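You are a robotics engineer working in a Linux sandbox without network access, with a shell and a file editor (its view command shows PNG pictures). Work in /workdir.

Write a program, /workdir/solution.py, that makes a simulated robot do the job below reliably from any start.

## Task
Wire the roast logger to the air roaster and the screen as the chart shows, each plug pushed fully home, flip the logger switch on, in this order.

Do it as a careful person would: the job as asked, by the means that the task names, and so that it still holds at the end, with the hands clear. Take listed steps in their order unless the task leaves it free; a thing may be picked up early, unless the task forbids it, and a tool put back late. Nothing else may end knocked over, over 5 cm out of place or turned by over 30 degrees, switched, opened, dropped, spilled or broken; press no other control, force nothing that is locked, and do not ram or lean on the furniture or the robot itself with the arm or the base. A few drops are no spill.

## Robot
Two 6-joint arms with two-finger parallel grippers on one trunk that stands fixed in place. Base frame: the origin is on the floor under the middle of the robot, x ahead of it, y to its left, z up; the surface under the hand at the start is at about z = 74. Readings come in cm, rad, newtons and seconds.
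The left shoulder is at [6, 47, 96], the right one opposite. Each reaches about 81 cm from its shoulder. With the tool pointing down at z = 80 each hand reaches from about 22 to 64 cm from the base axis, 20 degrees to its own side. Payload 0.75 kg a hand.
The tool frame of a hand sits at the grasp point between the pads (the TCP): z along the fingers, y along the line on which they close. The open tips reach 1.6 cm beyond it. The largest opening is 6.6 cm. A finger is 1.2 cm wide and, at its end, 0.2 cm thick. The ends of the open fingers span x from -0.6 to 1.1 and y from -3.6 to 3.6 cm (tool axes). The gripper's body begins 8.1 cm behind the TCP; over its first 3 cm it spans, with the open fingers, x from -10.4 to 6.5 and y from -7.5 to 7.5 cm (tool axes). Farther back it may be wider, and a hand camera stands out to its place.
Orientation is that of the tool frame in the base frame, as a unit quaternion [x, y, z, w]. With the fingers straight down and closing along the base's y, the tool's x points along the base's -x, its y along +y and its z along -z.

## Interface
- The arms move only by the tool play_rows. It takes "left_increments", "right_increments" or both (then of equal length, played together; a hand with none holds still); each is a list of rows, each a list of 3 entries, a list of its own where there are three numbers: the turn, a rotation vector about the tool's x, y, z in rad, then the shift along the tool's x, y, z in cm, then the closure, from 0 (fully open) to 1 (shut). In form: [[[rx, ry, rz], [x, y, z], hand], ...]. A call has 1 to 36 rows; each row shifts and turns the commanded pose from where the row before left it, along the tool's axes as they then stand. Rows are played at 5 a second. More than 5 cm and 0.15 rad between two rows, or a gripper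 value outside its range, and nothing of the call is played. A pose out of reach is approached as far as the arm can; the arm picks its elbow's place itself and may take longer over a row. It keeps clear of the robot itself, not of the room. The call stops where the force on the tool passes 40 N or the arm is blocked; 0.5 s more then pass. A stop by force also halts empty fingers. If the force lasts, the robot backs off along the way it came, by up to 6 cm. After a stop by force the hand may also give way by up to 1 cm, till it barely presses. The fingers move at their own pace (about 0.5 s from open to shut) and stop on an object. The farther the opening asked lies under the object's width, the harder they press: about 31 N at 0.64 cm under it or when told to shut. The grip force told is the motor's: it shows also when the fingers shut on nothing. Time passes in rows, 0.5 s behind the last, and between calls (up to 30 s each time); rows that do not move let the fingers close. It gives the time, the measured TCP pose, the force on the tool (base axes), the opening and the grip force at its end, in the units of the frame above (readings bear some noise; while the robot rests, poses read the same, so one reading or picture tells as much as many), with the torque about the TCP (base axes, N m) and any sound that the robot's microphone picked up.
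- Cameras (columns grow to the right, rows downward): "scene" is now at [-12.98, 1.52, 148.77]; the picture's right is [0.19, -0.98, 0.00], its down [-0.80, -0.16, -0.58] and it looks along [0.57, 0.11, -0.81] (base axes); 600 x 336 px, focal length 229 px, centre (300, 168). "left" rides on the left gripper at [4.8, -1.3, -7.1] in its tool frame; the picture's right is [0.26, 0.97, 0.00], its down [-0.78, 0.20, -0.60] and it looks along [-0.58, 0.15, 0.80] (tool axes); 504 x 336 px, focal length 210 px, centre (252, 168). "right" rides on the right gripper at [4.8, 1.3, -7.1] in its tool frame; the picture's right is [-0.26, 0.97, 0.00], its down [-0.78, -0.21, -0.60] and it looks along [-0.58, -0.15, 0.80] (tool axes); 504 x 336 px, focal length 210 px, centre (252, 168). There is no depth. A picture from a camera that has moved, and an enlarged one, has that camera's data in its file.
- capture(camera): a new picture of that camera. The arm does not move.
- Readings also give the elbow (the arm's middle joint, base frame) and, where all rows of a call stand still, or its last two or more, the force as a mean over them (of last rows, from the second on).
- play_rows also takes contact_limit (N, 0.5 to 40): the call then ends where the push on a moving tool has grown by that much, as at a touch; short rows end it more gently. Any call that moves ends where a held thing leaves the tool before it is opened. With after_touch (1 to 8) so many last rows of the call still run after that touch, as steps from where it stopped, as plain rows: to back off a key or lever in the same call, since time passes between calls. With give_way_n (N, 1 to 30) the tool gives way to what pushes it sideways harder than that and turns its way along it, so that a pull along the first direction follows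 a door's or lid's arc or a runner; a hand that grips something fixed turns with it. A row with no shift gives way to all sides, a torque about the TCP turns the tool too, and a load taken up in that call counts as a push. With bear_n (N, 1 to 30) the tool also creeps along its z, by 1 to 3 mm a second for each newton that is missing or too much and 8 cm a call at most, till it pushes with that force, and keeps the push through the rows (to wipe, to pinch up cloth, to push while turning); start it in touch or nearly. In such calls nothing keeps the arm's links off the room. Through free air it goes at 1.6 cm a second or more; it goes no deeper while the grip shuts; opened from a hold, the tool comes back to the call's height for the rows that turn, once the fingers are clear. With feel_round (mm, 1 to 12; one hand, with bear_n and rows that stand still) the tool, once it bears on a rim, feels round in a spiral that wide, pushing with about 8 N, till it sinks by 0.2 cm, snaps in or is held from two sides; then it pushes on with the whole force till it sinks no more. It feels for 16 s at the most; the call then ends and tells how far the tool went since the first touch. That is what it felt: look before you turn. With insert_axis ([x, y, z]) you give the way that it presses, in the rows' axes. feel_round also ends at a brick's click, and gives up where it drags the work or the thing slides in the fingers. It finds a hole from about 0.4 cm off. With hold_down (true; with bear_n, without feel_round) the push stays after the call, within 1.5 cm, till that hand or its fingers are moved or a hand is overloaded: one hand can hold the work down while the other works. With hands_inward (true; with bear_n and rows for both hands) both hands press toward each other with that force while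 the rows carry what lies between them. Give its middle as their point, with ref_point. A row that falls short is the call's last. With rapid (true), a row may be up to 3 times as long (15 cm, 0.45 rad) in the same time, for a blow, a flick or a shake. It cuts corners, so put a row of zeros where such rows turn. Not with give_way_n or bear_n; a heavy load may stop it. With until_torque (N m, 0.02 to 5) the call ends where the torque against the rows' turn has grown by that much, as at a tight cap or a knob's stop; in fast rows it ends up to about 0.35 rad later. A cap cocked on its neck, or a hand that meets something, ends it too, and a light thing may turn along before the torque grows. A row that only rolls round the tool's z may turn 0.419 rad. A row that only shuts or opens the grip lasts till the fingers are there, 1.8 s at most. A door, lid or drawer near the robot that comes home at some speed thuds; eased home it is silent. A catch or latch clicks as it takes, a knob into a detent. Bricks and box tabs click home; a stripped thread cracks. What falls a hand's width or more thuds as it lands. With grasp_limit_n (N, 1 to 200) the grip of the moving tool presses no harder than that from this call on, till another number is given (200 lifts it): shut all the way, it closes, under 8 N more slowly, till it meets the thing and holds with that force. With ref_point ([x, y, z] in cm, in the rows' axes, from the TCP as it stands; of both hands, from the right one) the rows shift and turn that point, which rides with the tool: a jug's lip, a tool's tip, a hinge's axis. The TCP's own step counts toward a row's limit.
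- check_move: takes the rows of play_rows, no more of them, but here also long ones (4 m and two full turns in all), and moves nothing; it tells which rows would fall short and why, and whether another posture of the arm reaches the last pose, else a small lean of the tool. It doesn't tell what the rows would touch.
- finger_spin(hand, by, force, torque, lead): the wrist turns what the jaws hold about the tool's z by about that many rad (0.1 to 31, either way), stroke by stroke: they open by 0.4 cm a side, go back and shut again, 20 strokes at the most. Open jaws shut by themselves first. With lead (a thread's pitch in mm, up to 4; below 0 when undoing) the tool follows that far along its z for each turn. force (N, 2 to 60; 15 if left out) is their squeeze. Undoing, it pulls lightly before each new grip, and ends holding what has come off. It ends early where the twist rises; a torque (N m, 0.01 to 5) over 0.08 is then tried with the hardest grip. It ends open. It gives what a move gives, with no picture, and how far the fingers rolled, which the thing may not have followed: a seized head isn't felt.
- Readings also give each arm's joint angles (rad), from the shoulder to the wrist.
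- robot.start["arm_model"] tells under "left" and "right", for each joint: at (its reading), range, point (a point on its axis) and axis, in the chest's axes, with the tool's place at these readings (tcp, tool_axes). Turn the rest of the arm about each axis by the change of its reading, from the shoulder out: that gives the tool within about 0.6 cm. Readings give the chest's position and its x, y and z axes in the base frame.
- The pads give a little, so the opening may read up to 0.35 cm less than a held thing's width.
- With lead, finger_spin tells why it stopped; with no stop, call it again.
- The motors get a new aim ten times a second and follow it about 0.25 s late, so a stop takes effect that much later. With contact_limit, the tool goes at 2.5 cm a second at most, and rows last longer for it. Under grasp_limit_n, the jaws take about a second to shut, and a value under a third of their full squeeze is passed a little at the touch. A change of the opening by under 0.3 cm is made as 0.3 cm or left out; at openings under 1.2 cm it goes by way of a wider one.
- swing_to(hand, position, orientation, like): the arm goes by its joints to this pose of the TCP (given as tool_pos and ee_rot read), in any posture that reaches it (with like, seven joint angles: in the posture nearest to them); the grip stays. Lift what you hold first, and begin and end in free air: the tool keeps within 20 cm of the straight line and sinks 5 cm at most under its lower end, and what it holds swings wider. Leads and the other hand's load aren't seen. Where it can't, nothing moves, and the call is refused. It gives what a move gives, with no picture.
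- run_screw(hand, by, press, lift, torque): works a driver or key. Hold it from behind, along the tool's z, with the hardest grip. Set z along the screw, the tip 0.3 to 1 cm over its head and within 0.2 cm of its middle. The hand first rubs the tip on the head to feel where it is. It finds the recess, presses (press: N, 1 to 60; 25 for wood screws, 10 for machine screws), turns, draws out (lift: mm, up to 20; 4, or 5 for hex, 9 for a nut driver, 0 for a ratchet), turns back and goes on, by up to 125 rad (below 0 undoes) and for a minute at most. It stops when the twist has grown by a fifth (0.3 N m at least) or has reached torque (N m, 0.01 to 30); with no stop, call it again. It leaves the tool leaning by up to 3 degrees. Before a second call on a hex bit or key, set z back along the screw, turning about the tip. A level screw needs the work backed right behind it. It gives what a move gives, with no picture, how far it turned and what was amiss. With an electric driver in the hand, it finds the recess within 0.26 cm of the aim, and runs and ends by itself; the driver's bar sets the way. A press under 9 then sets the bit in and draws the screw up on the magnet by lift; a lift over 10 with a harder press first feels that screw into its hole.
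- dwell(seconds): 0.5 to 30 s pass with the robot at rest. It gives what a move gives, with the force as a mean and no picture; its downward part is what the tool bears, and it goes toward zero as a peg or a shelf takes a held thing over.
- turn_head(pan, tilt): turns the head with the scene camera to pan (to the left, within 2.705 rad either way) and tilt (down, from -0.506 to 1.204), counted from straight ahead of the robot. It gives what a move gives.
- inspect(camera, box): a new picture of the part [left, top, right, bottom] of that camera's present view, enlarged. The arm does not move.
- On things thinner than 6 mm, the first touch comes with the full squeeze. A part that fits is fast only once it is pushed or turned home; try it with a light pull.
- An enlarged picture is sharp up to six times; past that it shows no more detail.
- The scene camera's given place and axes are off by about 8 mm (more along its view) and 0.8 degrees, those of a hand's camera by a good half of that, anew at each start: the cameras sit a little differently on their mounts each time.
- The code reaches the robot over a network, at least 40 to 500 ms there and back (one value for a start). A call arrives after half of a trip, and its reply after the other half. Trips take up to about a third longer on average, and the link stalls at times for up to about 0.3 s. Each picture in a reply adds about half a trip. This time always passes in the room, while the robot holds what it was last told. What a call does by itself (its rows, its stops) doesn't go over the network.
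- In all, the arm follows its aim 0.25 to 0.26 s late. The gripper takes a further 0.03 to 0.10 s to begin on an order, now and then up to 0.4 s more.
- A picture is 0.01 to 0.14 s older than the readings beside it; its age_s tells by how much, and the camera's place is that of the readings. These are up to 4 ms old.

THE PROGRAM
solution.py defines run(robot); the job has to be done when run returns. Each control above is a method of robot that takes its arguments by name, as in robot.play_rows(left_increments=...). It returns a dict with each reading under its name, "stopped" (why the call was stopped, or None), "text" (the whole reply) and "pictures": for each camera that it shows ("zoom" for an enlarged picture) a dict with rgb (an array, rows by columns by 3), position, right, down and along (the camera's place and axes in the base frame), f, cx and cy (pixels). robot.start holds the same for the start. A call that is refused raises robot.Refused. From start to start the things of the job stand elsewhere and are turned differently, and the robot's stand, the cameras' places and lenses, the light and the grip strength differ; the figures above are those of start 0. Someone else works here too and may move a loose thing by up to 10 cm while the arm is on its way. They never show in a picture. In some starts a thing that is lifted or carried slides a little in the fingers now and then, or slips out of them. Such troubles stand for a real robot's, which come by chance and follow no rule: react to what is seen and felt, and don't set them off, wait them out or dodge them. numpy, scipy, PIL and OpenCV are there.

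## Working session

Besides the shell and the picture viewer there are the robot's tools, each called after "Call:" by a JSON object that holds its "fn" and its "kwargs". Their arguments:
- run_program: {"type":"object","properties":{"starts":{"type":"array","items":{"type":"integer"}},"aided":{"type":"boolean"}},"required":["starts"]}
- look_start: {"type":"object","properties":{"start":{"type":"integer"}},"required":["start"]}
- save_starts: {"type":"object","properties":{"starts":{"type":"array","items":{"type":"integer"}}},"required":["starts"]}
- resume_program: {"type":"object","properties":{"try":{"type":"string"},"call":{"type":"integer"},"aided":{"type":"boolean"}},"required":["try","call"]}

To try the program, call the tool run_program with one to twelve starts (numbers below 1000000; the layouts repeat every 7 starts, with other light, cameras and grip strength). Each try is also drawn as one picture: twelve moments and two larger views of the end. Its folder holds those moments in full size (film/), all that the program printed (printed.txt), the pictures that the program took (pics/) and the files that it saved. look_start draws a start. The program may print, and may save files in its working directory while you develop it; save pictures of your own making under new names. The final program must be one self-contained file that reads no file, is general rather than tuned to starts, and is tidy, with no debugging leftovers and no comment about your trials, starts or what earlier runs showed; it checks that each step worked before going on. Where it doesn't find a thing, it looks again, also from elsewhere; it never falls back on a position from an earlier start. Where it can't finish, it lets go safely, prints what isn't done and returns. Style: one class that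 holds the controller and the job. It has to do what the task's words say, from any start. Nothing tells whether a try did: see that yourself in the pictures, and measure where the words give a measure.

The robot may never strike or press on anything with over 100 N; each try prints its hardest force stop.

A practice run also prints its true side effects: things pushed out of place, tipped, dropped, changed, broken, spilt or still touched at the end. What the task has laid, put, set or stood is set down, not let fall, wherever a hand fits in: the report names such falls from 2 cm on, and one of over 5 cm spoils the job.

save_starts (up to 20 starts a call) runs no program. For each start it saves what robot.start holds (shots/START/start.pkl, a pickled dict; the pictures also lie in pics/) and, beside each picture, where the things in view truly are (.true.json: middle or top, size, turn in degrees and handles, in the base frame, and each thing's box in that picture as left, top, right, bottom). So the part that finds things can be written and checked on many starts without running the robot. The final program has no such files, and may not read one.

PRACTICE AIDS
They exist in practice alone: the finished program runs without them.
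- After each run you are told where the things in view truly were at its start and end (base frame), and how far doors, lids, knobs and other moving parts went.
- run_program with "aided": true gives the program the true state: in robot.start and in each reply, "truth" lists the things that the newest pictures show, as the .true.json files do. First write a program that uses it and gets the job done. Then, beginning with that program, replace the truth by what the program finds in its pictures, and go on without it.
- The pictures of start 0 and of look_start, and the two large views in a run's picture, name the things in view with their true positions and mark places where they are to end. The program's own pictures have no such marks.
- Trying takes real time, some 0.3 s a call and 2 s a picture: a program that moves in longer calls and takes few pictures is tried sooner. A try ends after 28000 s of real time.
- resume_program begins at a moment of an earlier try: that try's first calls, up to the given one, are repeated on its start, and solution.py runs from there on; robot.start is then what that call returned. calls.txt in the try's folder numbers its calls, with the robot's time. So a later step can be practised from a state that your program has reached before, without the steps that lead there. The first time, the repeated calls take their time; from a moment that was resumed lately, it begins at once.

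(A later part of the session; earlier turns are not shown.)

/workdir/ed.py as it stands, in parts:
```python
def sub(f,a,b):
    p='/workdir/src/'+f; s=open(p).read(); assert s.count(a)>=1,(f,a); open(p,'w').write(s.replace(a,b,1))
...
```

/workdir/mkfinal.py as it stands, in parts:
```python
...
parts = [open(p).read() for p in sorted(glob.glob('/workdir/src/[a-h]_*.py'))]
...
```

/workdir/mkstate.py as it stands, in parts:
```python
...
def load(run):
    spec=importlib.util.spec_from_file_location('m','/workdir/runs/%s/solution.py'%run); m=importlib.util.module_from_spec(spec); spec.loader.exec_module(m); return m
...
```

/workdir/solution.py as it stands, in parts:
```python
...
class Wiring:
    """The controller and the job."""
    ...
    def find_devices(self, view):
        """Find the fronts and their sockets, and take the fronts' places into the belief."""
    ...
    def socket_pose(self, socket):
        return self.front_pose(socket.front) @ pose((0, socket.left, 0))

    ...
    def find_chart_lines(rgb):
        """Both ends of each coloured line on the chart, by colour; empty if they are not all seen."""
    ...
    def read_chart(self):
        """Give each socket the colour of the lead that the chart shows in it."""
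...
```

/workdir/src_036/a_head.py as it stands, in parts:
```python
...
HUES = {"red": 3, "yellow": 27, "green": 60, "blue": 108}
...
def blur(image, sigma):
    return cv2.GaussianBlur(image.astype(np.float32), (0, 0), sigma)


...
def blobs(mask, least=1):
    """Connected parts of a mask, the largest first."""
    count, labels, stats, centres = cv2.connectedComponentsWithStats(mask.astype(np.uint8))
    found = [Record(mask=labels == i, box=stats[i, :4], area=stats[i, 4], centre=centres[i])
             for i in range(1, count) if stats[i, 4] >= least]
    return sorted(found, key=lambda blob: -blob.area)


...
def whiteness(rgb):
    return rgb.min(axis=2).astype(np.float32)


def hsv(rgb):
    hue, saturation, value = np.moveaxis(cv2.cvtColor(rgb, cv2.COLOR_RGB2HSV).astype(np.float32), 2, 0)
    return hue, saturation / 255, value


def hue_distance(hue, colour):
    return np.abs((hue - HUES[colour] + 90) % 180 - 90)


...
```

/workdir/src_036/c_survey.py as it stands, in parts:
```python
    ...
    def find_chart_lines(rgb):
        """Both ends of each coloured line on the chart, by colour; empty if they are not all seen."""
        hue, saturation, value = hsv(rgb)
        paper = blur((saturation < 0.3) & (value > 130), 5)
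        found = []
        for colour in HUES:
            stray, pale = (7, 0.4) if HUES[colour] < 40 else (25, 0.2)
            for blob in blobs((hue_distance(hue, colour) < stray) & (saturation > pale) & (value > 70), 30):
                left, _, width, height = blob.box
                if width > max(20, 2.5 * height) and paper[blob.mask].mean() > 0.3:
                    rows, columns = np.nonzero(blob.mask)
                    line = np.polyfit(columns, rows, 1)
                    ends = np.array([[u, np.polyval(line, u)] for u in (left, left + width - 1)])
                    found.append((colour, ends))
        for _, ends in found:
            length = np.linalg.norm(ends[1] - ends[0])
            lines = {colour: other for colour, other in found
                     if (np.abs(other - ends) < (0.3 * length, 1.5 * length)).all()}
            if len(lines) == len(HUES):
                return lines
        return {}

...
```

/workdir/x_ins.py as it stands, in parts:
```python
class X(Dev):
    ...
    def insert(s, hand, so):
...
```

Call:
{"fn": "run_program", "kwargs": {"starts": [1002,2004,30005,40009,500001,600011,700007,812347,923459,999998], "aided": false}}

```text
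start 1002: the program ran to its end; ended at 913 s after 484 calls; force stops 0; side effects: none; picture: runs/038_start1002/film.png
truly, at the start (base frame, cm): green lead middle [30.1, 24.3, 74.3]; green plug middle [45.3, 28.8, 74.6], turned -93.0 degrees; green plug middle [44.7, 18.8, 74.6], turned -93.0 degrees; yellow lead middle [29.2, 5.5, 74.3]; yellow plug middle [44.5, 8.9, 74.6], turned -96.0 degrees; yellow plug middle [43.5, -1.1, 74.6], turned -96.0 degrees; red lead middle [29.6, 17.9, 74.3]; red plug middle [44.2, 23.5, 74.6], turned -87.0 degrees; red plug middle [44.7, 13.5, 74.6], turned -87.0 degrees; black lead middle [33.6, -13.3, 74.4]; black plug middle [44.4, -7.7, 74.7], turned -86.0 degrees; black plug middle [45.1, -17.6, 74.7], turned -86.0 degrees; blue lead middle [25.7, -14.8, 74.3]; blue plug middle [38.6, -12.8, 74.7], turned -104.0 degrees; blue plug middle [36.2, -22.5, 74.7], turned -104.0 degrees; logger switch middle [58.0, -12.3, 82.6], turned to 8.0 degrees (shut 8.0, open -8.0)
truly, at the end (base frame, cm): green lead middle [41.5, 15.4, 76.1]; green plug middle [52.5, 34.0, 78.2], turned -90.0 degrees; green plug middle [52.5, -3.5, 78.2], turned -90.0 degrees; yellow lead middle [41.5, 10.2, 76.0]; yellow plug middle [52.5, 29.0, 78.2], turned -90.0 degrees; yellow plug middle [52.5, -8.5, 78.2], turned -90.0 degrees; red lead middle [38.8, 13.9, 75.4]; red plug middle [52.5, 24.0, 78.2], turned -90.0 degrees; red plug middle [52.5, 1.5, 78.2], turned -91.0 degrees; black lead middle [41.7, 12.9, 76.4]; black plug middle [52.6, 19.0, 78.2], turned -90.0 degrees; black plug middle [52.5, 6.5, 78.2], turned -92.0 degrees; blue lead middle [41.2, -21.9, 76.1]; blue plug middle [52.6, -13.5, 78.2], turned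 -89.0 degrees; blue plug middle [52.6, -30.5, 78.2], turned -90.0 degrees; logger switch middle [58.0, -12.3, 82.6], turned to -8.0 degrees (shut 8.0, open -8.0)
truly, parts that move: logger switch turns from 8 (shut) to -8 (open) degrees: 8 at the start, -8 to 8 on the way, -8 at the end
the blue plug sits askew in the fingers
All leads are in and the logger is on.

start 2004: the program ran to its end; ended at 1011 s after 488 calls; force stops 0; side effects: none; picture: runs/038_start2004/film.png
truly, at the start (base frame, cm): green lead middle [30.2, 33.6, 74.3]; green plug middle [42.4, 43.5, 74.6], turned -70.0 degrees; green plug middle [45.9, 34.1, 74.6], turned -70.0 degrees; yellow lead middle [33.3, 1.0, 74.3]; yellow plug middle [46.9, 8.9, 74.6], turned -78.0 degrees; yellow plug middle [48.9, -0.9, 74.6], turned -78.0 degrees; red lead middle [33.7, 19.4, 74.3]; red plug middle [48.1, 25.5, 74.6], turned -86.0 degrees; red plug middle [48.9, 15.6, 74.6], turned -86.0 degrees; black lead middle [35.2, -10.2, 74.3]; black plug middle [46.4, -5.4, 74.7], turned -91.0 degrees; black plug middle [46.2, -15.4, 74.7], turned -91.0 degrees; blue lead middle [33.3, -26.5, 74.3]; blue plug middle [45.7, -22.6, 74.7], turned -95.0 degrees; blue plug middle [44.8, -32.6, 74.7], turned -95.0 degrees; logger switch middle [58.0, -12.3, 82.6], turned to 8.0 degrees (shut 8.0, open -8.0)
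truly, at the end (base frame, cm): green lead middle [41.3, 15.2, 76.3]; green plug middle [52.5, 34.0, 78.2], turned -90.0 degrees; green plug middle [52.5, -3.5, 78.2], turned -91.0 degrees; yellow lead middle [41.4, 10.3, 76.2]; yellow plug middle [52.5, 29.0, 78.2], turned -90.0 degrees; yellow plug middle [52.5, -8.5, 78.2], turned -90.0 degrees; red lead middle [38.7, 14.1, 75.6]; red plug middle [52.5, 24.0, 78.2], turned -90.0 degrees; red plug middle [52.5, 1.6, 78.2], turned -92.0 degrees; black lead middle [41.9, 12.1, 76.0]; black plug middle [52.6, 19.0, 78.2], turned -90.0 degrees; black plug middle [52.6, 6.5, 78.2], turned -90.0 degrees; blue lead middle [41.2, -22.0, 76.1]; blue plug middle [52.6, -13.5, 78.2], turned -89.0 degrees; blue plug middle [52.6, -30.5, 78.2], turned -89.0 degrees; logger switch middle [58.0, -12.3, 82.6], turned to -8.0 degrees (shut 8.0, open -8.0)
truly, parts that move: logger switch turns from 8 (shut) to -8 (open) degrees: 8 at the start, -8 to 8 on the way, -8 at the end
All leads are in and the logger is on.

start 30005: the program ran to its end; ended at 927 s after 502 calls; force stops 0; side effects: none; picture: runs/038_start30005/film.png
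truly, at the start (base frame, cm): green lead middle [29.5, 33.6, 74.3]; green plug middle [44.4, 38.6, 74.6], turned -90.0 degrees; green plug middle [44.4, 28.6, 74.6], turned -90.0 degrees; yellow lead middle [30.1, 6.2, 74.4]; yellow plug middle [45.8, 7.4, 74.6], turned -101.0 degrees; yellow plug middle [43.1, -2.3, 74.6], turned -107.0 degrees; red lead middle [34.0, 17.2, 74.4]; red plug middle [49.1, 22.9, 74.6], turned -87.0 degrees; red plug middle [48.5, 13.2, 74.6], turned -91.0 degrees; black lead middle [34.2, -8.7, 74.3]; black plug middle [46.4, -8.6, 74.7], turned -114.0 degrees; black plug middle [42.4, -17.8, 74.7], turned -114.0 degrees; blue lead middle [34.7, -26.4, 74.3]; blue plug middle [47.5, -28.9, 74.7], turned -124.0 degrees; blue plug middle [41.9, -37.2, 74.7], turned -124.0 degrees; logger switch middle [58.0, -12.3, 82.6], turned to 8.0 degrees (shut 8.0, open -8.0)
truly, at the end (base frame, cm): green lead middle [41.4, 15.4, 76.1]; green plug middle [52.5, 34.0, 78.2], turned -90.0 degrees; green plug middle [52.5, -3.5, 78.2], turned -90.0 degrees; yellow lead middle [41.5, 10.4, 76.0]; yellow plug middle [52.5, 29.0, 78.2], turned -90.0 degrees; yellow plug middle [52.5, -8.5, 78.2], turned -90.0 degrees; red lead middle [38.7, 12.4, 75.4]; red plug middle [52.5, 24.0, 78.2], turned -91.0 degrees; red plug middle [52.5, 1.5, 78.2], turned -90.0 degrees; black lead middle [41.7, 12.9, 76.3]; black plug middle [52.6, 19.0, 78.2], turned -90.0 degrees; black plug middle [52.6, 6.5, 78.2], turned -91.0 degrees; blue lead middle [41.2, -21.9, 76.0]; blue plug middle [52.6, -13.5, 78.2], turned -89.0 degrees; blue plug middle [52.6, -30.5, 78.2], turned -90.0 degrees; logger switch middle [58.0, -12.3, 82.6], turned to -8.0 degrees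 (shut 8.0, open -8.0)
truly, parts that move: logger switch turns from 8 (shut) to -8 (open) degrees: 8 at the start, -8 to 8 on the way, -8 at the end
the black plug is caught on a cord
All leads are in and the logger is on.

start 40009: the program ran to its end; ended at 948 s after 480 calls; force stops 0; side effects: none; picture: runs/038_start40009/film.png
truly, at the start (base frame, cm): green lead middle [33.3, 39.9, 74.3]; green plug middle [48.7, 42.9, 74.6], turned -98.0 degrees; green plug middle [47.4, 32.9, 74.6], turned -98.0 degrees; yellow lead middle [31.3, -1.8, 74.3]; yellow plug middle [43.8, 7.8, 74.6], turned -71.0 degrees; yellow plug middle [47.0, -1.7, 74.6], turned -71.0 degrees; red lead middle [32.6, 22.1, 74.3]; red plug middle [47.8, 26.0, 74.6], turned -94.0 degrees; red plug middle [47.1, 16.0, 74.6], turned -94.0 degrees; black lead middle [36.2, -11.7, 74.5]; black plug middle [47.3, -7.1, 74.7], turned -91.0 degrees; black plug middle [47.4, -17.0, 74.7], turned -93.0 degrees; blue lead middle [34.3, -16.8, 74.3]; blue plug middle [46.7, -13.6, 74.7], turned -97.0 degrees; blue plug middle [45.6, -23.6, 74.7], turned -96.0 degrees; logger switch middle [58.0, -12.3, 82.6], turned to 8.0 degrees (shut 8.0, open -8.0)
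truly, at the end (base frame, cm): green lead middle [41.4, 15.2, 76.3]; green plug middle [52.5, 34.0, 78.2], turned -90.0 degrees; green plug middle [52.5, -3.6, 78.2], turned -88.0 degrees; yellow lead middle [41.4, 10.4, 76.2]; yellow plug middle [52.5, 29.0, 78.2], turned -90.0 degrees; yellow plug middle [52.5, -8.5, 78.2], turned -90.0 degrees; red lead middle [38.7, 12.3, 75.5]; red plug middle [52.5, 24.0, 78.2], turned -90.0 degrees; red plug middle [52.5, 1.5, 78.2], turned -90.0 degrees; black lead middle [41.8, 13.1, 75.9]; black plug middle [52.6, 19.0, 78.2], turned -90.0 degrees; black plug middle [52.6, 6.5, 78.2], turned -90.0 degrees; blue lead middle [41.2, -22.1, 76.0]; blue plug middle [52.6, -13.5, 78.2], turned -90.0 degrees; blue plug middle [52.6, -30.5, 78.2], turned -90.0 degrees; logger switch middle [58.0, -12.3, 82.6], turned to -8.0 degrees (shut 8.0, open -8.0)
truly, parts that move: logger switch turns from 8 (shut) to -8 (open) degrees: 8 at the start, -8 to 8 on the way, -8 at the end
All leads are in and the logger is on.

start 500001: the program ran to its end; ended at 996 s after 469 calls; force stops 0; side effects: none; picture: runs/038_start500001/film.png
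truly, at the start (base frame, cm): green lead middle [31.4, 44.5, 74.3]; green plug middle [47.1, 45.1, 74.6], turned -106.0 degrees; green plug middle [44.3, 35.5, 74.6], turned -106.0 degrees; yellow lead middle [30.3, 7.8, 74.4]; yellow plug middle [46.3, 7.5, 74.6], turned -109.0 degrees; yellow plug middle [42.4, -1.7, 74.6], turned -111.0 degrees; red lead middle [29.0, 16.5, 74.3]; red plug middle [42.9, 24.2, 74.6], turned -78.0 degrees; red plug middle [44.3, 14.2, 74.6], turned -87.0 degrees; black lead middle [32.8, -21.6, 74.3]; black plug middle [39.6, -11.4, 74.7], turned -57.0 degrees; black plug middle [44.9, -19.8, 74.7], turned -57.0 degrees; blue lead middle [37.2, -35.4, 74.3]; blue plug middle [49.5, -30.9, 74.7], turned -92.0 degrees; blue plug middle [49.1, -40.9, 74.7], turned -92.0 degrees; logger switch middle [58.0, -12.3, 82.6], turned to 8.0 degrees (shut 8.0, open -8.0)
truly, at the end (base frame, cm): green lead middle [41.4, 15.1, 76.1]; green plug middle [52.6, 34.0, 78.2], turned -90.0 degrees; green plug middle [52.5, -3.5, 78.2], turned -91.0 degrees; yellow lead middle [41.5, 10.3, 76.1]; yellow plug middle [52.5, 29.0, 78.2], turned -91.0 degrees; yellow plug middle [52.5, -8.5, 78.2], turned -90.0 degrees; red lead middle [38.7, 13.3, 75.5]; red plug middle [52.5, 24.0, 78.2], turned -91.0 degrees; red plug middle [52.5, 1.5, 78.2], turned -90.0 degrees; black lead middle [41.8, 13.1, 76.2]; black plug middle [52.6, 19.0, 78.2], turned -90.0 degrees; black plug middle [52.6, 6.5, 78.2], turned -90.0 degrees; blue lead middle [41.2, -22.0, 76.1]; blue plug middle [52.6, -13.5, 78.2], turned -89.0 degrees; blue plug middle [52.6, -30.5, 78.3], turned -90.0 degrees; logger switch middle [58.0, -12.3, 82.6], turned to -8.0 degrees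 (shut 8.0, open -8.0)
truly, parts that move: logger switch turns from 8 (shut) to -8 (open) degrees: 8 at the start, -8 to 8 on the way, -8 at the end
All leads are in and the logger is on.

start 600011: the program ran to its end; ended at 1096 s after 532 calls; force stops 0; side effects: none; picture: runs/038_start600011/film.png
truly, at the start (base frame, cm): green lead middle [29.8, 39.5, 74.3]; green plug middle [45.5, 40.6, 74.6], turned -104.0 degrees; green plug middle [43.0, 31.0, 74.6], turned -104.0 degrees; yellow lead middle [28.5, 3.1, 74.3]; yellow plug middle [43.7, 6.8, 74.6], turned -95.0 degrees; yellow plug middle [42.8, -3.1, 74.6], turned -95.0 degrees; red lead middle [31.6, 23.6, 74.3]; red plug middle [47.2, 22.4, 74.6], turned -113.0 degrees; red plug middle [43.3, 13.2, 74.6], turned -113.0 degrees; black lead middle [35.7, -15.7, 74.3]; black plug middle [45.8, -8.7, 74.7], turned -79.0 degrees; black plug middle [47.6, -18.5, 74.7], turned -79.0 degrees; blue lead middle [26.1, -21.1, 74.4]; blue plug middle [36.5, -13.2, 74.7], turned -75.0 degrees; blue plug middle [39.0, -22.9, 74.7], turned -75.0 degrees; logger switch middle [58.0, -12.3, 82.6], turned to 8.0 degrees (shut 8.0, open -8.0)
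truly, at the end (base frame, cm): green lead middle [41.4, 15.0, 76.2]; green plug middle [52.5, 34.0, 78.2], turned -90.0 degrees; green plug middle [52.5, -3.5, 78.2], turned -90.0 degrees; yellow lead middle [41.4, 10.5, 76.1]; yellow plug middle [52.5, 29.0, 78.2], turned -90.0 degrees; yellow plug middle [52.5, -8.5, 78.2], turned -90.0 degrees; red lead middle [38.7, 12.0, 75.5]; red plug middle [52.5, 24.0, 78.2], turned -91.0 degrees; red plug middle [52.5, 1.5, 78.2], turned -90.0 degrees; black lead middle [41.8, 12.4, 76.6]; black plug middle [52.6, 19.0, 78.2], turned -90.0 degrees; black plug middle [52.6, 6.5, 78.2], turned -97.0 degrees; blue lead middle [41.2, -22.0, 76.1]; blue plug middle [52.6, -13.5, 78.2], turned -90.0 degrees; blue plug middle [52.6, -30.5, 78.2], turned -89.0 degrees; logger switch middle [58.0, -12.3, 82.6], turned to -8.0 degrees (shut 8.0, open -8.0)
truly, parts that move: logger switch turns from 8 (shut) to -8 (open) degrees: 8 at the start, -8 to 8 on the way, -8 at the end
the black plug slipped out of the fingers
All leads are in and the logger is on.

start 700007: the program ran to its end; ended at 776 s after 455 calls; force stops 0; side effects: none; picture: runs/038_start700007/film.png
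truly, at the start (base frame, cm): green lead middle [28.8, 42.0, 74.3]; green plug middle [43.9, 37.7, 74.6], turned -124.0 degrees; green plug middle [38.3, 29.5, 74.6], turned -124.0 degrees; yellow lead middle [33.4, 1.8, 74.3]; yellow plug middle [47.8, 8.1, 74.6], turned -85.0 degrees; yellow plug middle [48.7, -1.9, 74.6], turned -85.0 degrees; red lead middle [33.2, 22.8, 74.3]; red plug middle [49.0, 28.0, 74.6], turned -105.0 degrees; red plug middle [46.4, 18.4, 74.6], turned -105.0 degrees; black lead middle [30.0, -14.2, 74.3]; black plug middle [37.9, -4.8, 74.7], turned -64.0 degrees; black plug middle [42.2, -13.8, 74.7], turned -64.0 degrees; blue lead middle [34.3, -31.0, 74.3]; blue plug middle [47.3, -29.9, 74.7], turned -108.0 degrees; blue plug middle [44.1, -39.5, 74.7], turned -108.0 degrees; logger switch middle [58.0, -12.3, 82.6], turned to 8.0 degrees (shut 8.0, open -8.0)
truly, at the end (base frame, cm): green lead middle [41.4, 15.3, 76.2]; green plug middle [52.5, 34.0, 78.2], turned -90.0 degrees; green plug middle [52.5, -3.5, 78.2], turned -89.0 degrees; yellow lead middle [41.5, 10.1, 75.9]; yellow plug middle [52.5, 29.0, 78.2], turned -90.0 degrees; yellow plug middle [52.5, -8.5, 78.2], turned -89.0 degrees; red lead middle [39.0, 11.0, 75.6]; red plug middle [52.5, 24.0, 78.2], turned -91.0 degrees; red plug middle [52.5, 1.5, 78.2], turned -91.0 degrees; black lead middle [41.8, 12.7, 76.2]; black plug middle [52.6, 19.0, 78.2], turned -90.0 degrees; black plug middle [52.6, 6.5, 78.2], turned -90.0 degrees; blue lead middle [41.2, -21.9, 76.1]; blue plug middle [52.6, -13.5, 78.2], turned -90.0 degrees; blue plug middle [52.6, -30.5, 78.2], turned -90.0 degrees; logger switch middle [58.0, -12.3, 82.6], turned to -8.0 degrees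 (shut 8.0, open -8.0)
truly, parts that move: logger switch turns from 8 (shut) to -8 (open) degrees: 8 at the start, -8 to 8 on the way, -8 at the end
index 0 is out of bounds for axis 0 with size 0
All leads are in and the logger is on.

start 812347: the program ran to its end; ended at 903 s after 511 calls; force stops 1, the hardest at 40 N; side effects: none; picture: runs/038_start812347/film.png
truly, at the start (base frame, cm): green lead middle [33.3, 39.9, 74.3]; green plug middle [48.7, 42.9, 74.6], turned -98.0 degrees; green plug middle [47.4, 32.9, 74.6], turned -98.0 degrees; yellow lead middle [31.3, -1.8, 74.3]; yellow plug middle [43.8, 7.8, 74.6], turned -71.0 degrees; yellow plug middle [47.0, -1.7, 74.6], turned -71.0 degrees; red lead middle [32.6, 22.1, 74.3]; red plug middle [47.8, 26.0, 74.6], turned -94.0 degrees; red plug middle [47.1, 16.0, 74.6], turned -94.0 degrees; black lead middle [36.2, -11.7, 74.5]; black plug middle [47.3, -7.1, 74.7], turned -91.0 degrees; black plug middle [47.4, -17.0, 74.7], turned -93.0 degrees; blue lead middle [34.3, -16.8, 74.3]; blue plug middle [46.7, -13.6, 74.7], turned -97.0 degrees; blue plug middle [45.6, -23.6, 74.7], turned -96.0 degrees; logger switch middle [58.0, -12.3, 82.6], turned to 8.0 degrees (shut 8.0, open -8.0)
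truly, at the end (base frame, cm): green lead middle [41.4, 15.4, 76.3]; green plug middle [52.5, 34.1, 78.2], turned -91.0 degrees; green plug middle [52.5, -3.5, 78.2], turned -90.0 degrees; yellow lead middle [41.4, 10.4, 76.2]; yellow plug middle [52.5, 29.0, 78.2], turned -90.0 degrees; yellow plug middle [52.5, -8.5, 78.2], turned -90.0 degrees; red lead middle [38.7, 12.4, 75.5]; red plug middle [52.5, 24.1, 78.2], turned -92.0 degrees; red plug middle [52.5, 1.5, 78.2], turned -90.0 degrees; black lead middle [41.9, 13.1, 75.9]; black plug middle [52.6, 19.0, 78.2], turned -90.0 degrees; black plug middle [52.6, 6.5, 78.2], turned -91.0 degrees; blue lead middle [41.2, -22.2, 76.1]; blue plug middle [52.6, -13.5, 78.2], turned -89.0 degrees; blue plug middle [52.6, -30.5, 78.2], turned -90.0 degrees; logger switch middle [58.0, -12.3, 82.6], turned to -8.0 degrees (shut 8.0, open -8.0)
truly, parts that move: logger switch turns from 8 (shut) to -8 (open) degrees: 8 at the start, -8 to 8 on the way, -8 at the end
All leads are in and the logger is on.

start 923459: the program ran to its end; ended at 948 s after 447 calls; force stops 0; side effects: none; picture: runs/038_start923459/film.png
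truly, at the start (base frame, cm): green lead middle [31.4, 44.5, 74.3]; green plug middle [47.1, 45.1, 74.6], turned -106.0 degrees; green plug middle [44.3, 35.5, 74.6], turned -106.0 degrees; yellow lead middle [30.3, 7.8, 74.4]; yellow plug middle [46.3, 7.5, 74.6], turned -109.0 degrees; yellow plug middle [42.4, -1.7, 74.6], turned -111.0 degrees; red lead middle [29.0, 16.5, 74.3]; red plug middle [42.9, 24.2, 74.6], turned -77.0 degrees; red plug middle [44.3, 14.2, 74.6], turned -87.0 degrees; black lead middle [32.9, -21.6, 74.3]; black plug middle [39.6, -11.4, 74.7], turned -57.0 degrees; black plug middle [45.0, -19.8, 74.7], turned -57.0 degrees; blue lead middle [37.3, -35.4, 74.3]; blue plug middle [49.5, -30.9, 74.7], turned -92.0 degrees; blue plug middle [49.1, -40.9, 74.7], turned -92.0 degrees; logger switch middle [58.0, -12.3, 82.6], turned to 8.0 degrees (shut 8.0, open -8.0)
truly, at the end (base frame, cm): green lead middle [41.4, 15.0, 76.1]; green plug middle [52.5, 34.0, 78.2], turned -90.0 degrees; green plug middle [52.5, -3.5, 78.2], turned -90.0 degrees; yellow lead middle [41.5, 10.2, 76.1]; yellow plug middle [52.5, 29.0, 78.2], turned -90.0 degrees; yellow plug middle [52.5, -8.5, 78.2], turned -90.0 degrees; red lead middle [38.7, 13.1, 75.5]; red plug middle [52.5, 24.0, 78.2], turned -90.0 degrees; red plug middle [52.5, 1.5, 78.2], turned -90.0 degrees; black lead middle [41.8, 13.2, 76.2]; black plug middle [52.6, 19.0, 78.2], turned -90.0 degrees; black plug middle [52.6, 6.5, 78.2], turned -90.0 degrees; blue lead middle [41.2, -22.1, 76.0]; blue plug middle [52.6, -13.6, 78.2], turned -88.0 degrees; logger switch middle [58.0, -12.3, 82.6], turned to -8.0 degrees (shut 8.0, open -8.0)
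truly, parts that move: logger switch turns from 8 (shut) to -8 (open) degrees: 8 at the start, -8 to 8 on the way, -8 at the end
All leads are in and the logger is on.

start 999998: the program ran to its end; ended at 1132 s after 569 calls; force stops 1, the hardest at 40 N; side effects: none; picture: runs/038_start999998/film.png
truly, at the start (base frame, cm): green lead middle [29.8, 39.5, 74.3]; green plug middle [45.5, 40.6, 74.6], turned -104.0 degrees; green plug middle [43.0, 31.0, 74.6], turned -104.0 degrees; yellow lead middle [28.5, 3.1, 74.3]; yellow plug middle [43.7, 6.8, 74.6], turned -95.0 degrees; yellow plug middle [42.8, -3.1, 74.6], turned -95.0 degrees; red lead middle [31.6, 23.6, 74.3]; red plug middle [47.2, 22.4, 74.6], turned -113.0 degrees; red plug middle [43.3, 13.2, 74.6], turned -113.0 degrees; black lead middle [35.7, -15.7, 74.3]; black plug middle [45.8, -8.7, 74.7], turned -79.0 degrees; black plug middle [47.6, -18.5, 74.7], turned -79.0 degrees; blue lead middle [26.1, -21.1, 74.4]; blue plug middle [36.5, -13.2, 74.7], turned -75.0 degrees; blue plug middle [39.0, -22.9, 74.7], turned -75.0 degrees; logger switch middle [58.0, -12.3, 82.6], turned to 8.0 degrees (shut 8.0, open -8.0)
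truly, at the end (base frame, cm): green lead middle [41.3, 15.3, 76.3]; green plug middle [52.5, 34.0, 78.2], turned -90.0 degrees; green plug middle [52.4, -3.5, 78.2], turned -90.0 degrees; yellow lead middle [41.5, 10.3, 76.3]; yellow plug middle [52.5, 29.0, 78.2], turned -91.0 degrees; yellow plug middle [52.5, -8.5, 78.2], turned -89.0 degrees; red lead middle [38.6, 12.3, 75.6]; red plug middle [52.5, 24.0, 78.2], turned -91.0 degrees; red plug middle [52.5, 1.6, 78.2], turned -92.0 degrees; black lead middle [41.8, 12.7, 76.0]; black plug middle [52.5, 19.0, 78.2], turned -90.0 degrees; black plug middle [52.6, 6.5, 78.2], turned -90.0 degrees; blue lead middle [41.2, -22.0, 76.1]; blue plug middle [52.6, -13.5, 78.2], turned -89.0 degrees; blue plug middle [52.6, -30.5, 78.2], turned -89.0 degrees; logger switch middle [58.0, -12.3, 82.6], turned to -8.0 degrees (shut 8.0, open -8.0)
truly, parts that move: logger switch turns from 8 (shut) to -8 (open) degrees: 8 at the start, -8 to 8 on the way, -8 at the end
the fingers did not close on the black plug alone
All leads are in and the logger is on.
```

```bash
cd /workdir; python3 - <<'EOF'
import cv2, numpy as np, glob
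rows=[]
for s in (600011,923459,999998):
    f=sorted(glob.glob(f'runs/038_start{s}/pics/*_zoom.png'))[-5:]
    ims=[cv2.imread(p) for p in f]
    rows.append(np.hstack([cv2.resize(i,(600,336)) for i in ims[:3]]))
cv2.imwrite('v/a.png',np.vstack(rows))
f=sorted(glob.glob('runs/038_start700007/pics/*.png'))[:22]; print([p.split('/')[-1] for p in f])
EOF
head -24 runs/038_start700007/calls.txt; grep -c turn_head runs/03[68]*/calls.txt
```

```text
['000_left.png', '000_right.png', '000_scene.png', '005_scene.png', '006_zoom.png', '007_zoom.png', '008_zoom.png', '009_zoom.png', '010_zoom.png', '011_zoom.png', '012_zoom.png', '013_zoom.png', '014_zoom.png', '016_scene.png', '017_zoom.png', '018_zoom.png', '019_zoom.png', '020_zoom.png', '021_zoom.png', '023_zoom.png', '026_zoom.png', '028_zoom.png']
1 2.8 s play_rows
2 5.4 s play_rows
3 6.5 s turn_head
4 6.6 s capture
5 6.8 s inspect
6 6.9 s inspect
7 7.1 s inspect
8 7.3 s inspect
9 7.5 s inspect
10 7.7 s inspect
11 7.9 s inspect
12 8.1 s inspect
13 8.2 s inspect
14 9.5 s turn_head
15 9.6 s capture
16 9.8 s inspect
17 9.9 s inspect
18 10.1 s inspect
19 10.3 s inspect
20 10.5 s inspect
21 13.0 s play_rows
22 13.1 s inspect
23 14.9 s play_rows
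24 15.0 s inspect
runs/036_start78/calls.txt:1
runs/036_start79/calls.txt:1
runs/036_start80/calls.txt:1
runs/036_start81/calls.txt:1
runs/036_start82/calls.txt:1
runs/036_start83/calls.txt:1
runs/036_start84/calls.txt:1
runs/036_start85/calls.txt:1
runs/036_start86/calls.txt:1
runs/036_start87/calls.txt:1
runs/038_start1002/calls.txt:1
runs/038_start2004/calls.txt:1
runs/038_start30005/calls.txt:1
runs/038_start40009/calls.txt:1
runs/038_start500001/calls.txt:1
runs/038_start600011/calls.txt:1
runs/038_start700007/calls.txt:2
runs/038_start812347/calls.txt:1
runs/038_start923459/calls.txt:1
runs/038_start999998/calls.txt:1
```

View /workdir/v/a.png

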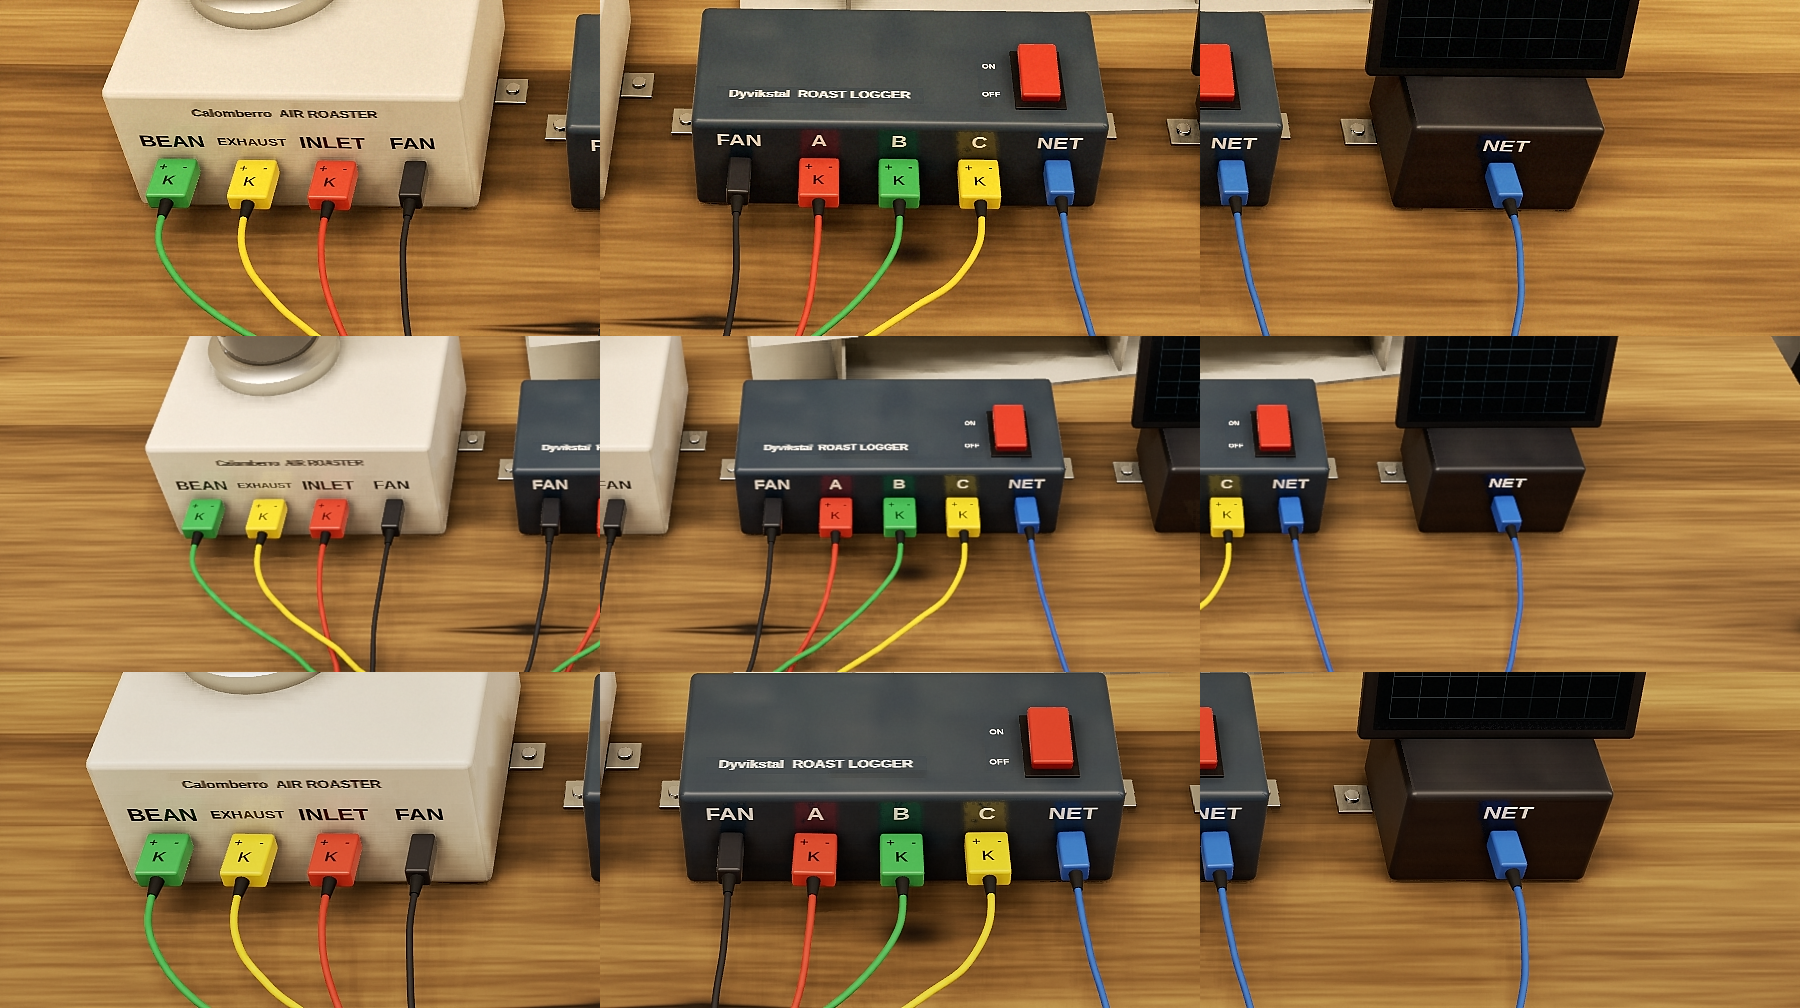

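```bash
cd /workdir; python3 - <<'EOF'
import cv2, numpy as np, glob
import importlib.util
sp=importlib.util.spec_from_file_location('s','/workdir/solution.py'); S=importlib.util.module_from_spec(sp); sp.loader.exec_module(S)
ims=[]
for n in (9,10,11,12,13,14,20,21):
    im=cv2.imread(f'runs/038_start700007/pics/{n:03d}_zoom.png')
    lines=S.Wiring.find_chart_lines(im[...,::-1].copy())
    print(n,im.shape,{k:v.round(1).tolist() for k,v in lines.items()})
    for k,v in lines.items(): cv2.line(im,tuple(v[0].astype(int)),tuple(v[1].astype(int)),(255,0,255),1)
    ims.append(cv2.resize(im,(600,336)))
ims.append(ims[0]*0)
cv2.imwrite('v/a.png',np.vstack([np.hstack(ims[i:i+3]) for i in (0,3,6)]))
EOF
```

```text
9 (336, 600, 3) {'red': [[310.0, 144.1], [385.0, 143.7]], 'yellow': [[310.0, 123.2], [386.0, 122.7]], 'green': [[310.0, 101.9], [387.0, 101.4]], 'blue': [[311.0, 184.8], [384.0, 184.2]]}
10 (336, 600, 3) {'red': [[229.0, 169.2], [369.0, 168.1]], 'yellow': [[181.0, 124.4], [439.0, 135.8]], 'green': [[229.0, 90.6], [372.0, 89.7]], 'blue': [[230.0, 244.9], [366.0, 243.6]]}
11 (336, 600, 3) {'red': [[483.0, 144.1], [557.0, 143.6]], 'yellow': [[482.0, 123.2], [558.0, 122.7]], 'green': [[482.0, 101.9], [559.0, 101.4]], 'blue': [[483.0, 184.9], [556.0, 184.1]]}
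12 (336, 600, 3) {'red': [[229.0, 169.2], [369.0, 168.0]], 'yellow': [[181.0, 126.2], [435.0, 134.5]], 'green': [[229.0, 90.6], [372.0, 89.6]], 'blue': [[230.0, 244.9], [366.0, 243.6]]}
13 (336, 600, 3) {'red': [[138.0, 144.1], [213.0, 143.7]], 'yellow': [[138.0, 123.2], [214.0, 122.8]], 'green': [[138.0, 101.8], [215.0, 101.4]], 'blue': [[139.0, 184.9], [211.0, 184.2]]}
14 (336, 600, 3) {'red': [[229.0, 169.2], [369.0, 168.1]], 'yellow': [[186.0, 126.5], [433.0, 134.2]], 'green': [[229.0, 90.6], [372.0, 89.7]], 'blue': [[230.0, 244.9], [366.0, 243.6]]}
20 (336, 600, 3) {'red': [[312.0, 145.3], [387.0, 148.5]], 'yellow': [[313.0, 125.1], [389.0, 128.3]], 'green': [[314.0, 104.9], [391.0, 107.6]], 'blue': [[310.0, 184.9], [383.0, 188.3]]}
21 (336, 600, 3) {'red': [[232.0, 163.4], [365.0, 169.1]], 'yellow': [[233.0, 128.0], [369.0, 132.8]], 'green': [[236.0, 91.5], [371.0, 96.6]], 'blue': [[228.0, 233.4], [359.0, 239.8]]}
```

View /workdir/v/a.png

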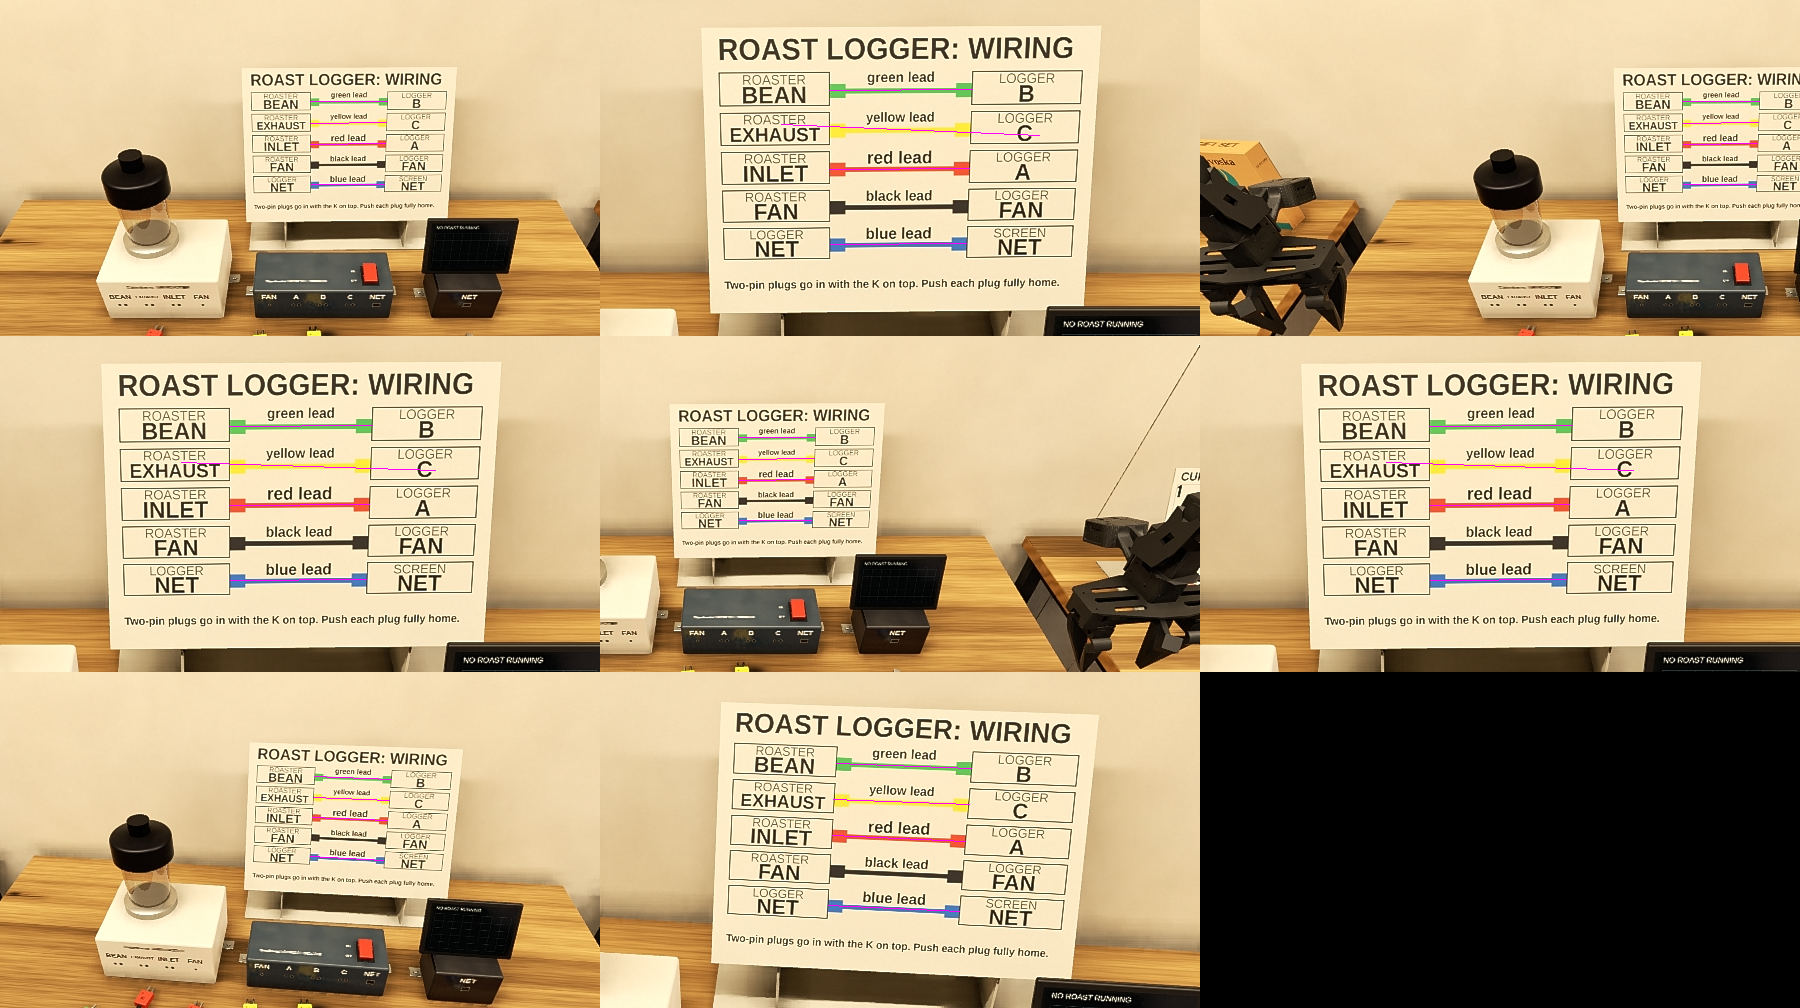

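```bash
cd /workdir; cat runs/038_start700007/pics/010_zoom.json; echo; cat runs/038_start700007/pics/005_scene.json; echo; ls -d runs/*/pics | wc -l; ls runs/020*/pics | head -20 | tr '\n' ' '; python3 -c "
import pickle; s=pickle.load(open('shots/0/start.pkl','rb')); print(s.keys())"
```

```text
{"position": [-11.8, 0.0, 150.21], "right": [0.0006, -1.0, 0.0], "down": [-0.704, -0.0005, -0.7102], "along": [0.7102, 0.0005, -0.704], "f": 953.9, "cx": 209.9, "cy": 409.8, "age_s": 0.023}
{"position": [-11.8, 0.0, 150.21], "right": [0.0007, -1.0, 0.0], "down": [-0.704, -0.0005, -0.7102], "along": [0.7102, 0.0005, -0.704], "f": 232.8, "cx": 300.0, "cy": 168.0, "age_s": 0.041}
112
runs/020_start14/pics: 000_left.json 000_left.png 000_right.json 000_right.png 000_scene.json 000_scene.png 005_scene.json 005_scene.png 006_zoom.json 006_zoom.png 007_zoom.json 007_zoom.png 008_zoom.json 008_zoom.png 009_zoom.json 009_zoom.png 010_zoom.json 010_zoom.png 013_zoom.json dict_keys(['stopped', 'text', 'time_s', 'left_tool_pos', 'left_ee_rot', 'left_force', 'left_torque', 'left_width', 'left_gripper_force', 'left_joint angles', 'left_elbow', 'right_tool_pos', 'right_ee_rot', 'right_force', 'right_torque', 'right_width', 'right_gripper_force', 'right_joint angles', 'right_elbow', 'chest position', 'chest axes', 'head pan, tilt', 'pictures', 'arm_model'])
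```

```bash
cd /workdir; cat > t48.py <<'EOF'
"""offline test of find_devices + read_chart on recorded pictures with colour casts"""
import sys, glob, json, pickle, cv2, numpy as np, importlib.util, io, contextlib
sp=importlib.util.spec_from_file_location('s',sys.argv[1]); S=importlib.util.module_from_spec(sp); sp.loader.exec_module(S)
start=pickle.load(open('shots/0/start.pkl','rb'))
def load(d):
    out=[]
    for p in sorted(glob.glob(d+'/pics/*.json'))[:24]:
        if '/000_' in p or 'true' in p: continue
        j=json.load(open(p))
        if not out and 'scene' not in p: return []
        if out and (np.abs(np.subtract(j['along'],out[0]['along'])).max()>0.01 or np.abs(np.subtract(j['position'],out[0]['position'])).max()>0.3): break
        j['rgb']=cv2.imread(p[:-4]+'png')[...,::-1]; out.append(j)
    return out
class Miss(BaseException): pass
class R:
    class Refused(Exception): pass
    def __init__(s,pics,gain):
        s.p=pics; s.gain=gain; s.start=dict(start,pictures=dict(start['pictures'],scene=pics[0])); s.n=0
    def give(s,p): return dict(p,rgb=np.clip(p['rgb']*s.gain,0,255).astype(np.uint8))
    def turn_head(s,**k): return start
    def capture(s,camera): return {'pictures':{'scene':s.give(s.p[0])}}
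    def inspect(s,camera,box):
        s.n+=1; f0=s.p[0]['f']; c=(np.array([box[0]+box[2],box[1]+box[3]])/2-(300,168))/f0; f=f0*600/(box[2]-box[0])
        cost=lambda p:np.linalg.norm((np.array([300-p['cx'],168-p['cy']]))/p['f']-c)*5+abs(np.log(p['f']/f))
        p=min(s.p,key=cost)
        if cost(p)>0.6: raise Miss()
        return {'pictures':{'zoom':s.give(p)}}
seen={}
for d in sorted(glob.glob('runs/*_start*')):
    p=load(d)
    if len(p)>=6 and abs(p[0]['along'][2]+0.704)<0.03: seen[d.split('start')[1]]=p
print(len(seen),'starts')
want=['green','yellow','red','black','black','red','green','yellow','blue','blue']
for gain in eval(sys.argv[2]):
    bad=[]; low=[]
    for name,p in seen.items():
        r=R(p,np.array(gain)); w=S.Wiring(r); stage='dev'
        try:
            w.find_devices(w.turn_head(0,0.78)); stage='chart'; n=r.n; w.read_chart()
            got=[s.colour for s in sorted(w.sockets,key=lambda s:-w.socket_pose(s)[1,3])]
            if got!=want: bad.append((name,'WRONG',got))
            elif r.n-n>2: bad.append((name,'second'))
        except Miss: bad.append((name,stage,'retry'))
        except Exception as e: bad.append((name,stage,str(e)[:20]))
    print(gain,len(bad),bad[:12],flush=True)
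EOF
time python3 t48.py solution.py "[(1,1,1),(1.05,1,0.9),(0.92,1,1.1),(0.8,0.8,0.8),(1.12,1.12,1.12),(0.95,1.04,0.95),(1.04,0.95,1.04)]"
```

```text
73 starts
(1, 1, 1) 5 [('8', 'chart', 'retry'), ('25', 'second'), ('43', 'second'), ('82', 'chart', 'the chart could not '), ('700007', 'chart', 'retry')]
(1.05, 1, 0.9) 16 [('8', 'chart', 'retry'), ('29', 'chart', 'retry'), ('31', 'chart', 'retry'), ('32', 'chart', 'retry'), ('43', 'second'), ('56', 'chart', 'retry'), ('67', 'chart', 'retry'), ('69', 'chart', 'retry'), ('72', 'chart', 'retry'), ('74', 'chart', 'retry'), ('82', 'chart', 'the chart could not '), ('86', 'chart', 'retry')]
(0.92, 1, 1.1) 17 [('8', 'chart', 'retry'), ('18', 'chart', 'retry'), ('25', 'chart', 'retry'), ('29', 'chart', 'retry'), ('31', 'chart', 'retry'), ('35', 'chart', 'retry'), ('43', 'chart', 'retry'), ('53', 'chart', 'retry'), ('60', 'chart', 'retry'), ('67', 'chart', 'retry'), ('73', 'chart', 'retry'), ('74', 'chart', 'retry')]
(0.8, 0.8, 0.8) 4 [('8', 'chart', 'retry'), ('25', 'second'), ('43', 'second'), ('82', 'chart', 'the chart could not ')]
(1.12, 1.12, 1.12) 7 [('8', 'chart', 'retry'), ('25', 'second'), ('43', 'chart', 'retry'), ('60', 'chart', 'retry'), ('67', 'chart', 'retry'), ('82', 'chart', 'index 0 is out of bo'), ('700007', 'chart', 'index 0 is out of bo')]
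(0.95, 1.04, 0.95) 17 [('8', 'chart', 'retry'), ('18', 'chart', 'index -1 is out of b'), ('25', 'chart', 'retry'), ('30', 'chart', 'index -1 is out of b'), ('35', 'chart', 'retry'), ('36', 'chart', 'index -1 is out of b'), ('43', 'chart', 'retry'), ('46', 'chart', 'retry'), ('51', 'chart', 'index -1 is out of b'), ('60', 'chart', 'retry'), ('67', 'chart', 'retry'), ('74', 'chart', 'retry')]
(1.04, 0.95, 1.04) 13 [('8', 'chart', 'retry'), ('15', 'chart', 'retry'), ('25', 'second'), ('29', 'chart', 'retry'), ('32', 'chart', 'retry'), ('43', 'second'), ('56', 'chart', 'retry'), ('69', 'chart', 'retry'), ('73', 'chart', 'retry'), ('74', 'chart', 'retry'), ('82', 'chart', 'the chart could not '), ('812347', 'chart', 'retry')]
real	2m47.504s
user	2m41.574s
sys	0m9.935s
```

```bash
cd /workdir; cat > /tmp/e.py <<'EOF'
import sys; sys.path.insert(0,'/workdir')
from ed import sub, method
sub('a_head.py','''def hsv(rgb):''','''def without_cast(rgb):
    """A picture as it would look in white light, judged by its whitest parts."""
    white = np.median(rgb[whiteness(rgb) >= np.percentile(whiteness(rgb), 85)], axis=0)
    return np.clip(rgb * (230 / np.maximum(white, 1)), 0, 255).astype(np.uint8)


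def hsv(rgb):''')
sub('c_survey.py','''        hue, saturation, value = hsv(rgb)
        paper = blur((saturation < 0.3) & (value > 130), 5)
        found = []
        for colour in HUES:
            stray, pale = (7, 0.4) if HUES[colour] < 40 else (25, 0.2)
            for blob in blobs((hue_distance(hue, colour) < stray) & (saturation > pale) & (value > 70), 30):
''','''        hue, saturation, value = hsv(without_cast(rgb))
        paper = blur((saturation < 0.3) & (value > 130), 5)
        found = []
        for colour in HUES:
            stray, chroma = (9, 60) if HUES[colour] < 40 else (25, 40)
            for blob in blobs((hue_distance(hue, colour) < stray) & (saturation * value > chroma), 30):
''')
EOF
python3 /tmp/e.py; python3 mkfinal.py final.py; time python3 t48.py final.py "[(1,1,1),(1.05,1,0.9),(0.92,1,1.1),(0.8,0.8,0.8),(1.12,1.12,1.12),(0.95,1.04,0.95),(1.04,0.95,1.04)]"
```

```text
unused top set()
unused methods set()
unread attributes set()
unknown self set()
1903 lines
73 starts
(1, 1, 1) 2 [('8', 'chart', 'retry'), ('82', 'chart', 'the chart could not ')]
(1.05, 1, 0.9) 2 [('8', 'chart', 'retry'), ('82', 'chart', 'the chart could not ')]
(0.92, 1, 1.1) 1 [('8', 'chart', 'retry')]
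(0.8, 0.8, 0.8) 2 [('8', 'chart', 'retry'), ('82', 'chart', 'the chart could not ')]
(1.12, 1.12, 1.12) 3 [('8', 'chart', 'retry'), ('43', 'chart', 'retry'), ('82', 'chart', 'index 0 is out of bo')]
(0.95, 1.04, 0.95) 1 [('8', 'chart', 'retry')]
(1.04, 0.95, 1.04) 2 [('8', 'chart', 'retry'), ('82', 'chart', 'the chart could not ')]
real	3m19.598s
user	3m10.555s
sys	0m12.290s
```

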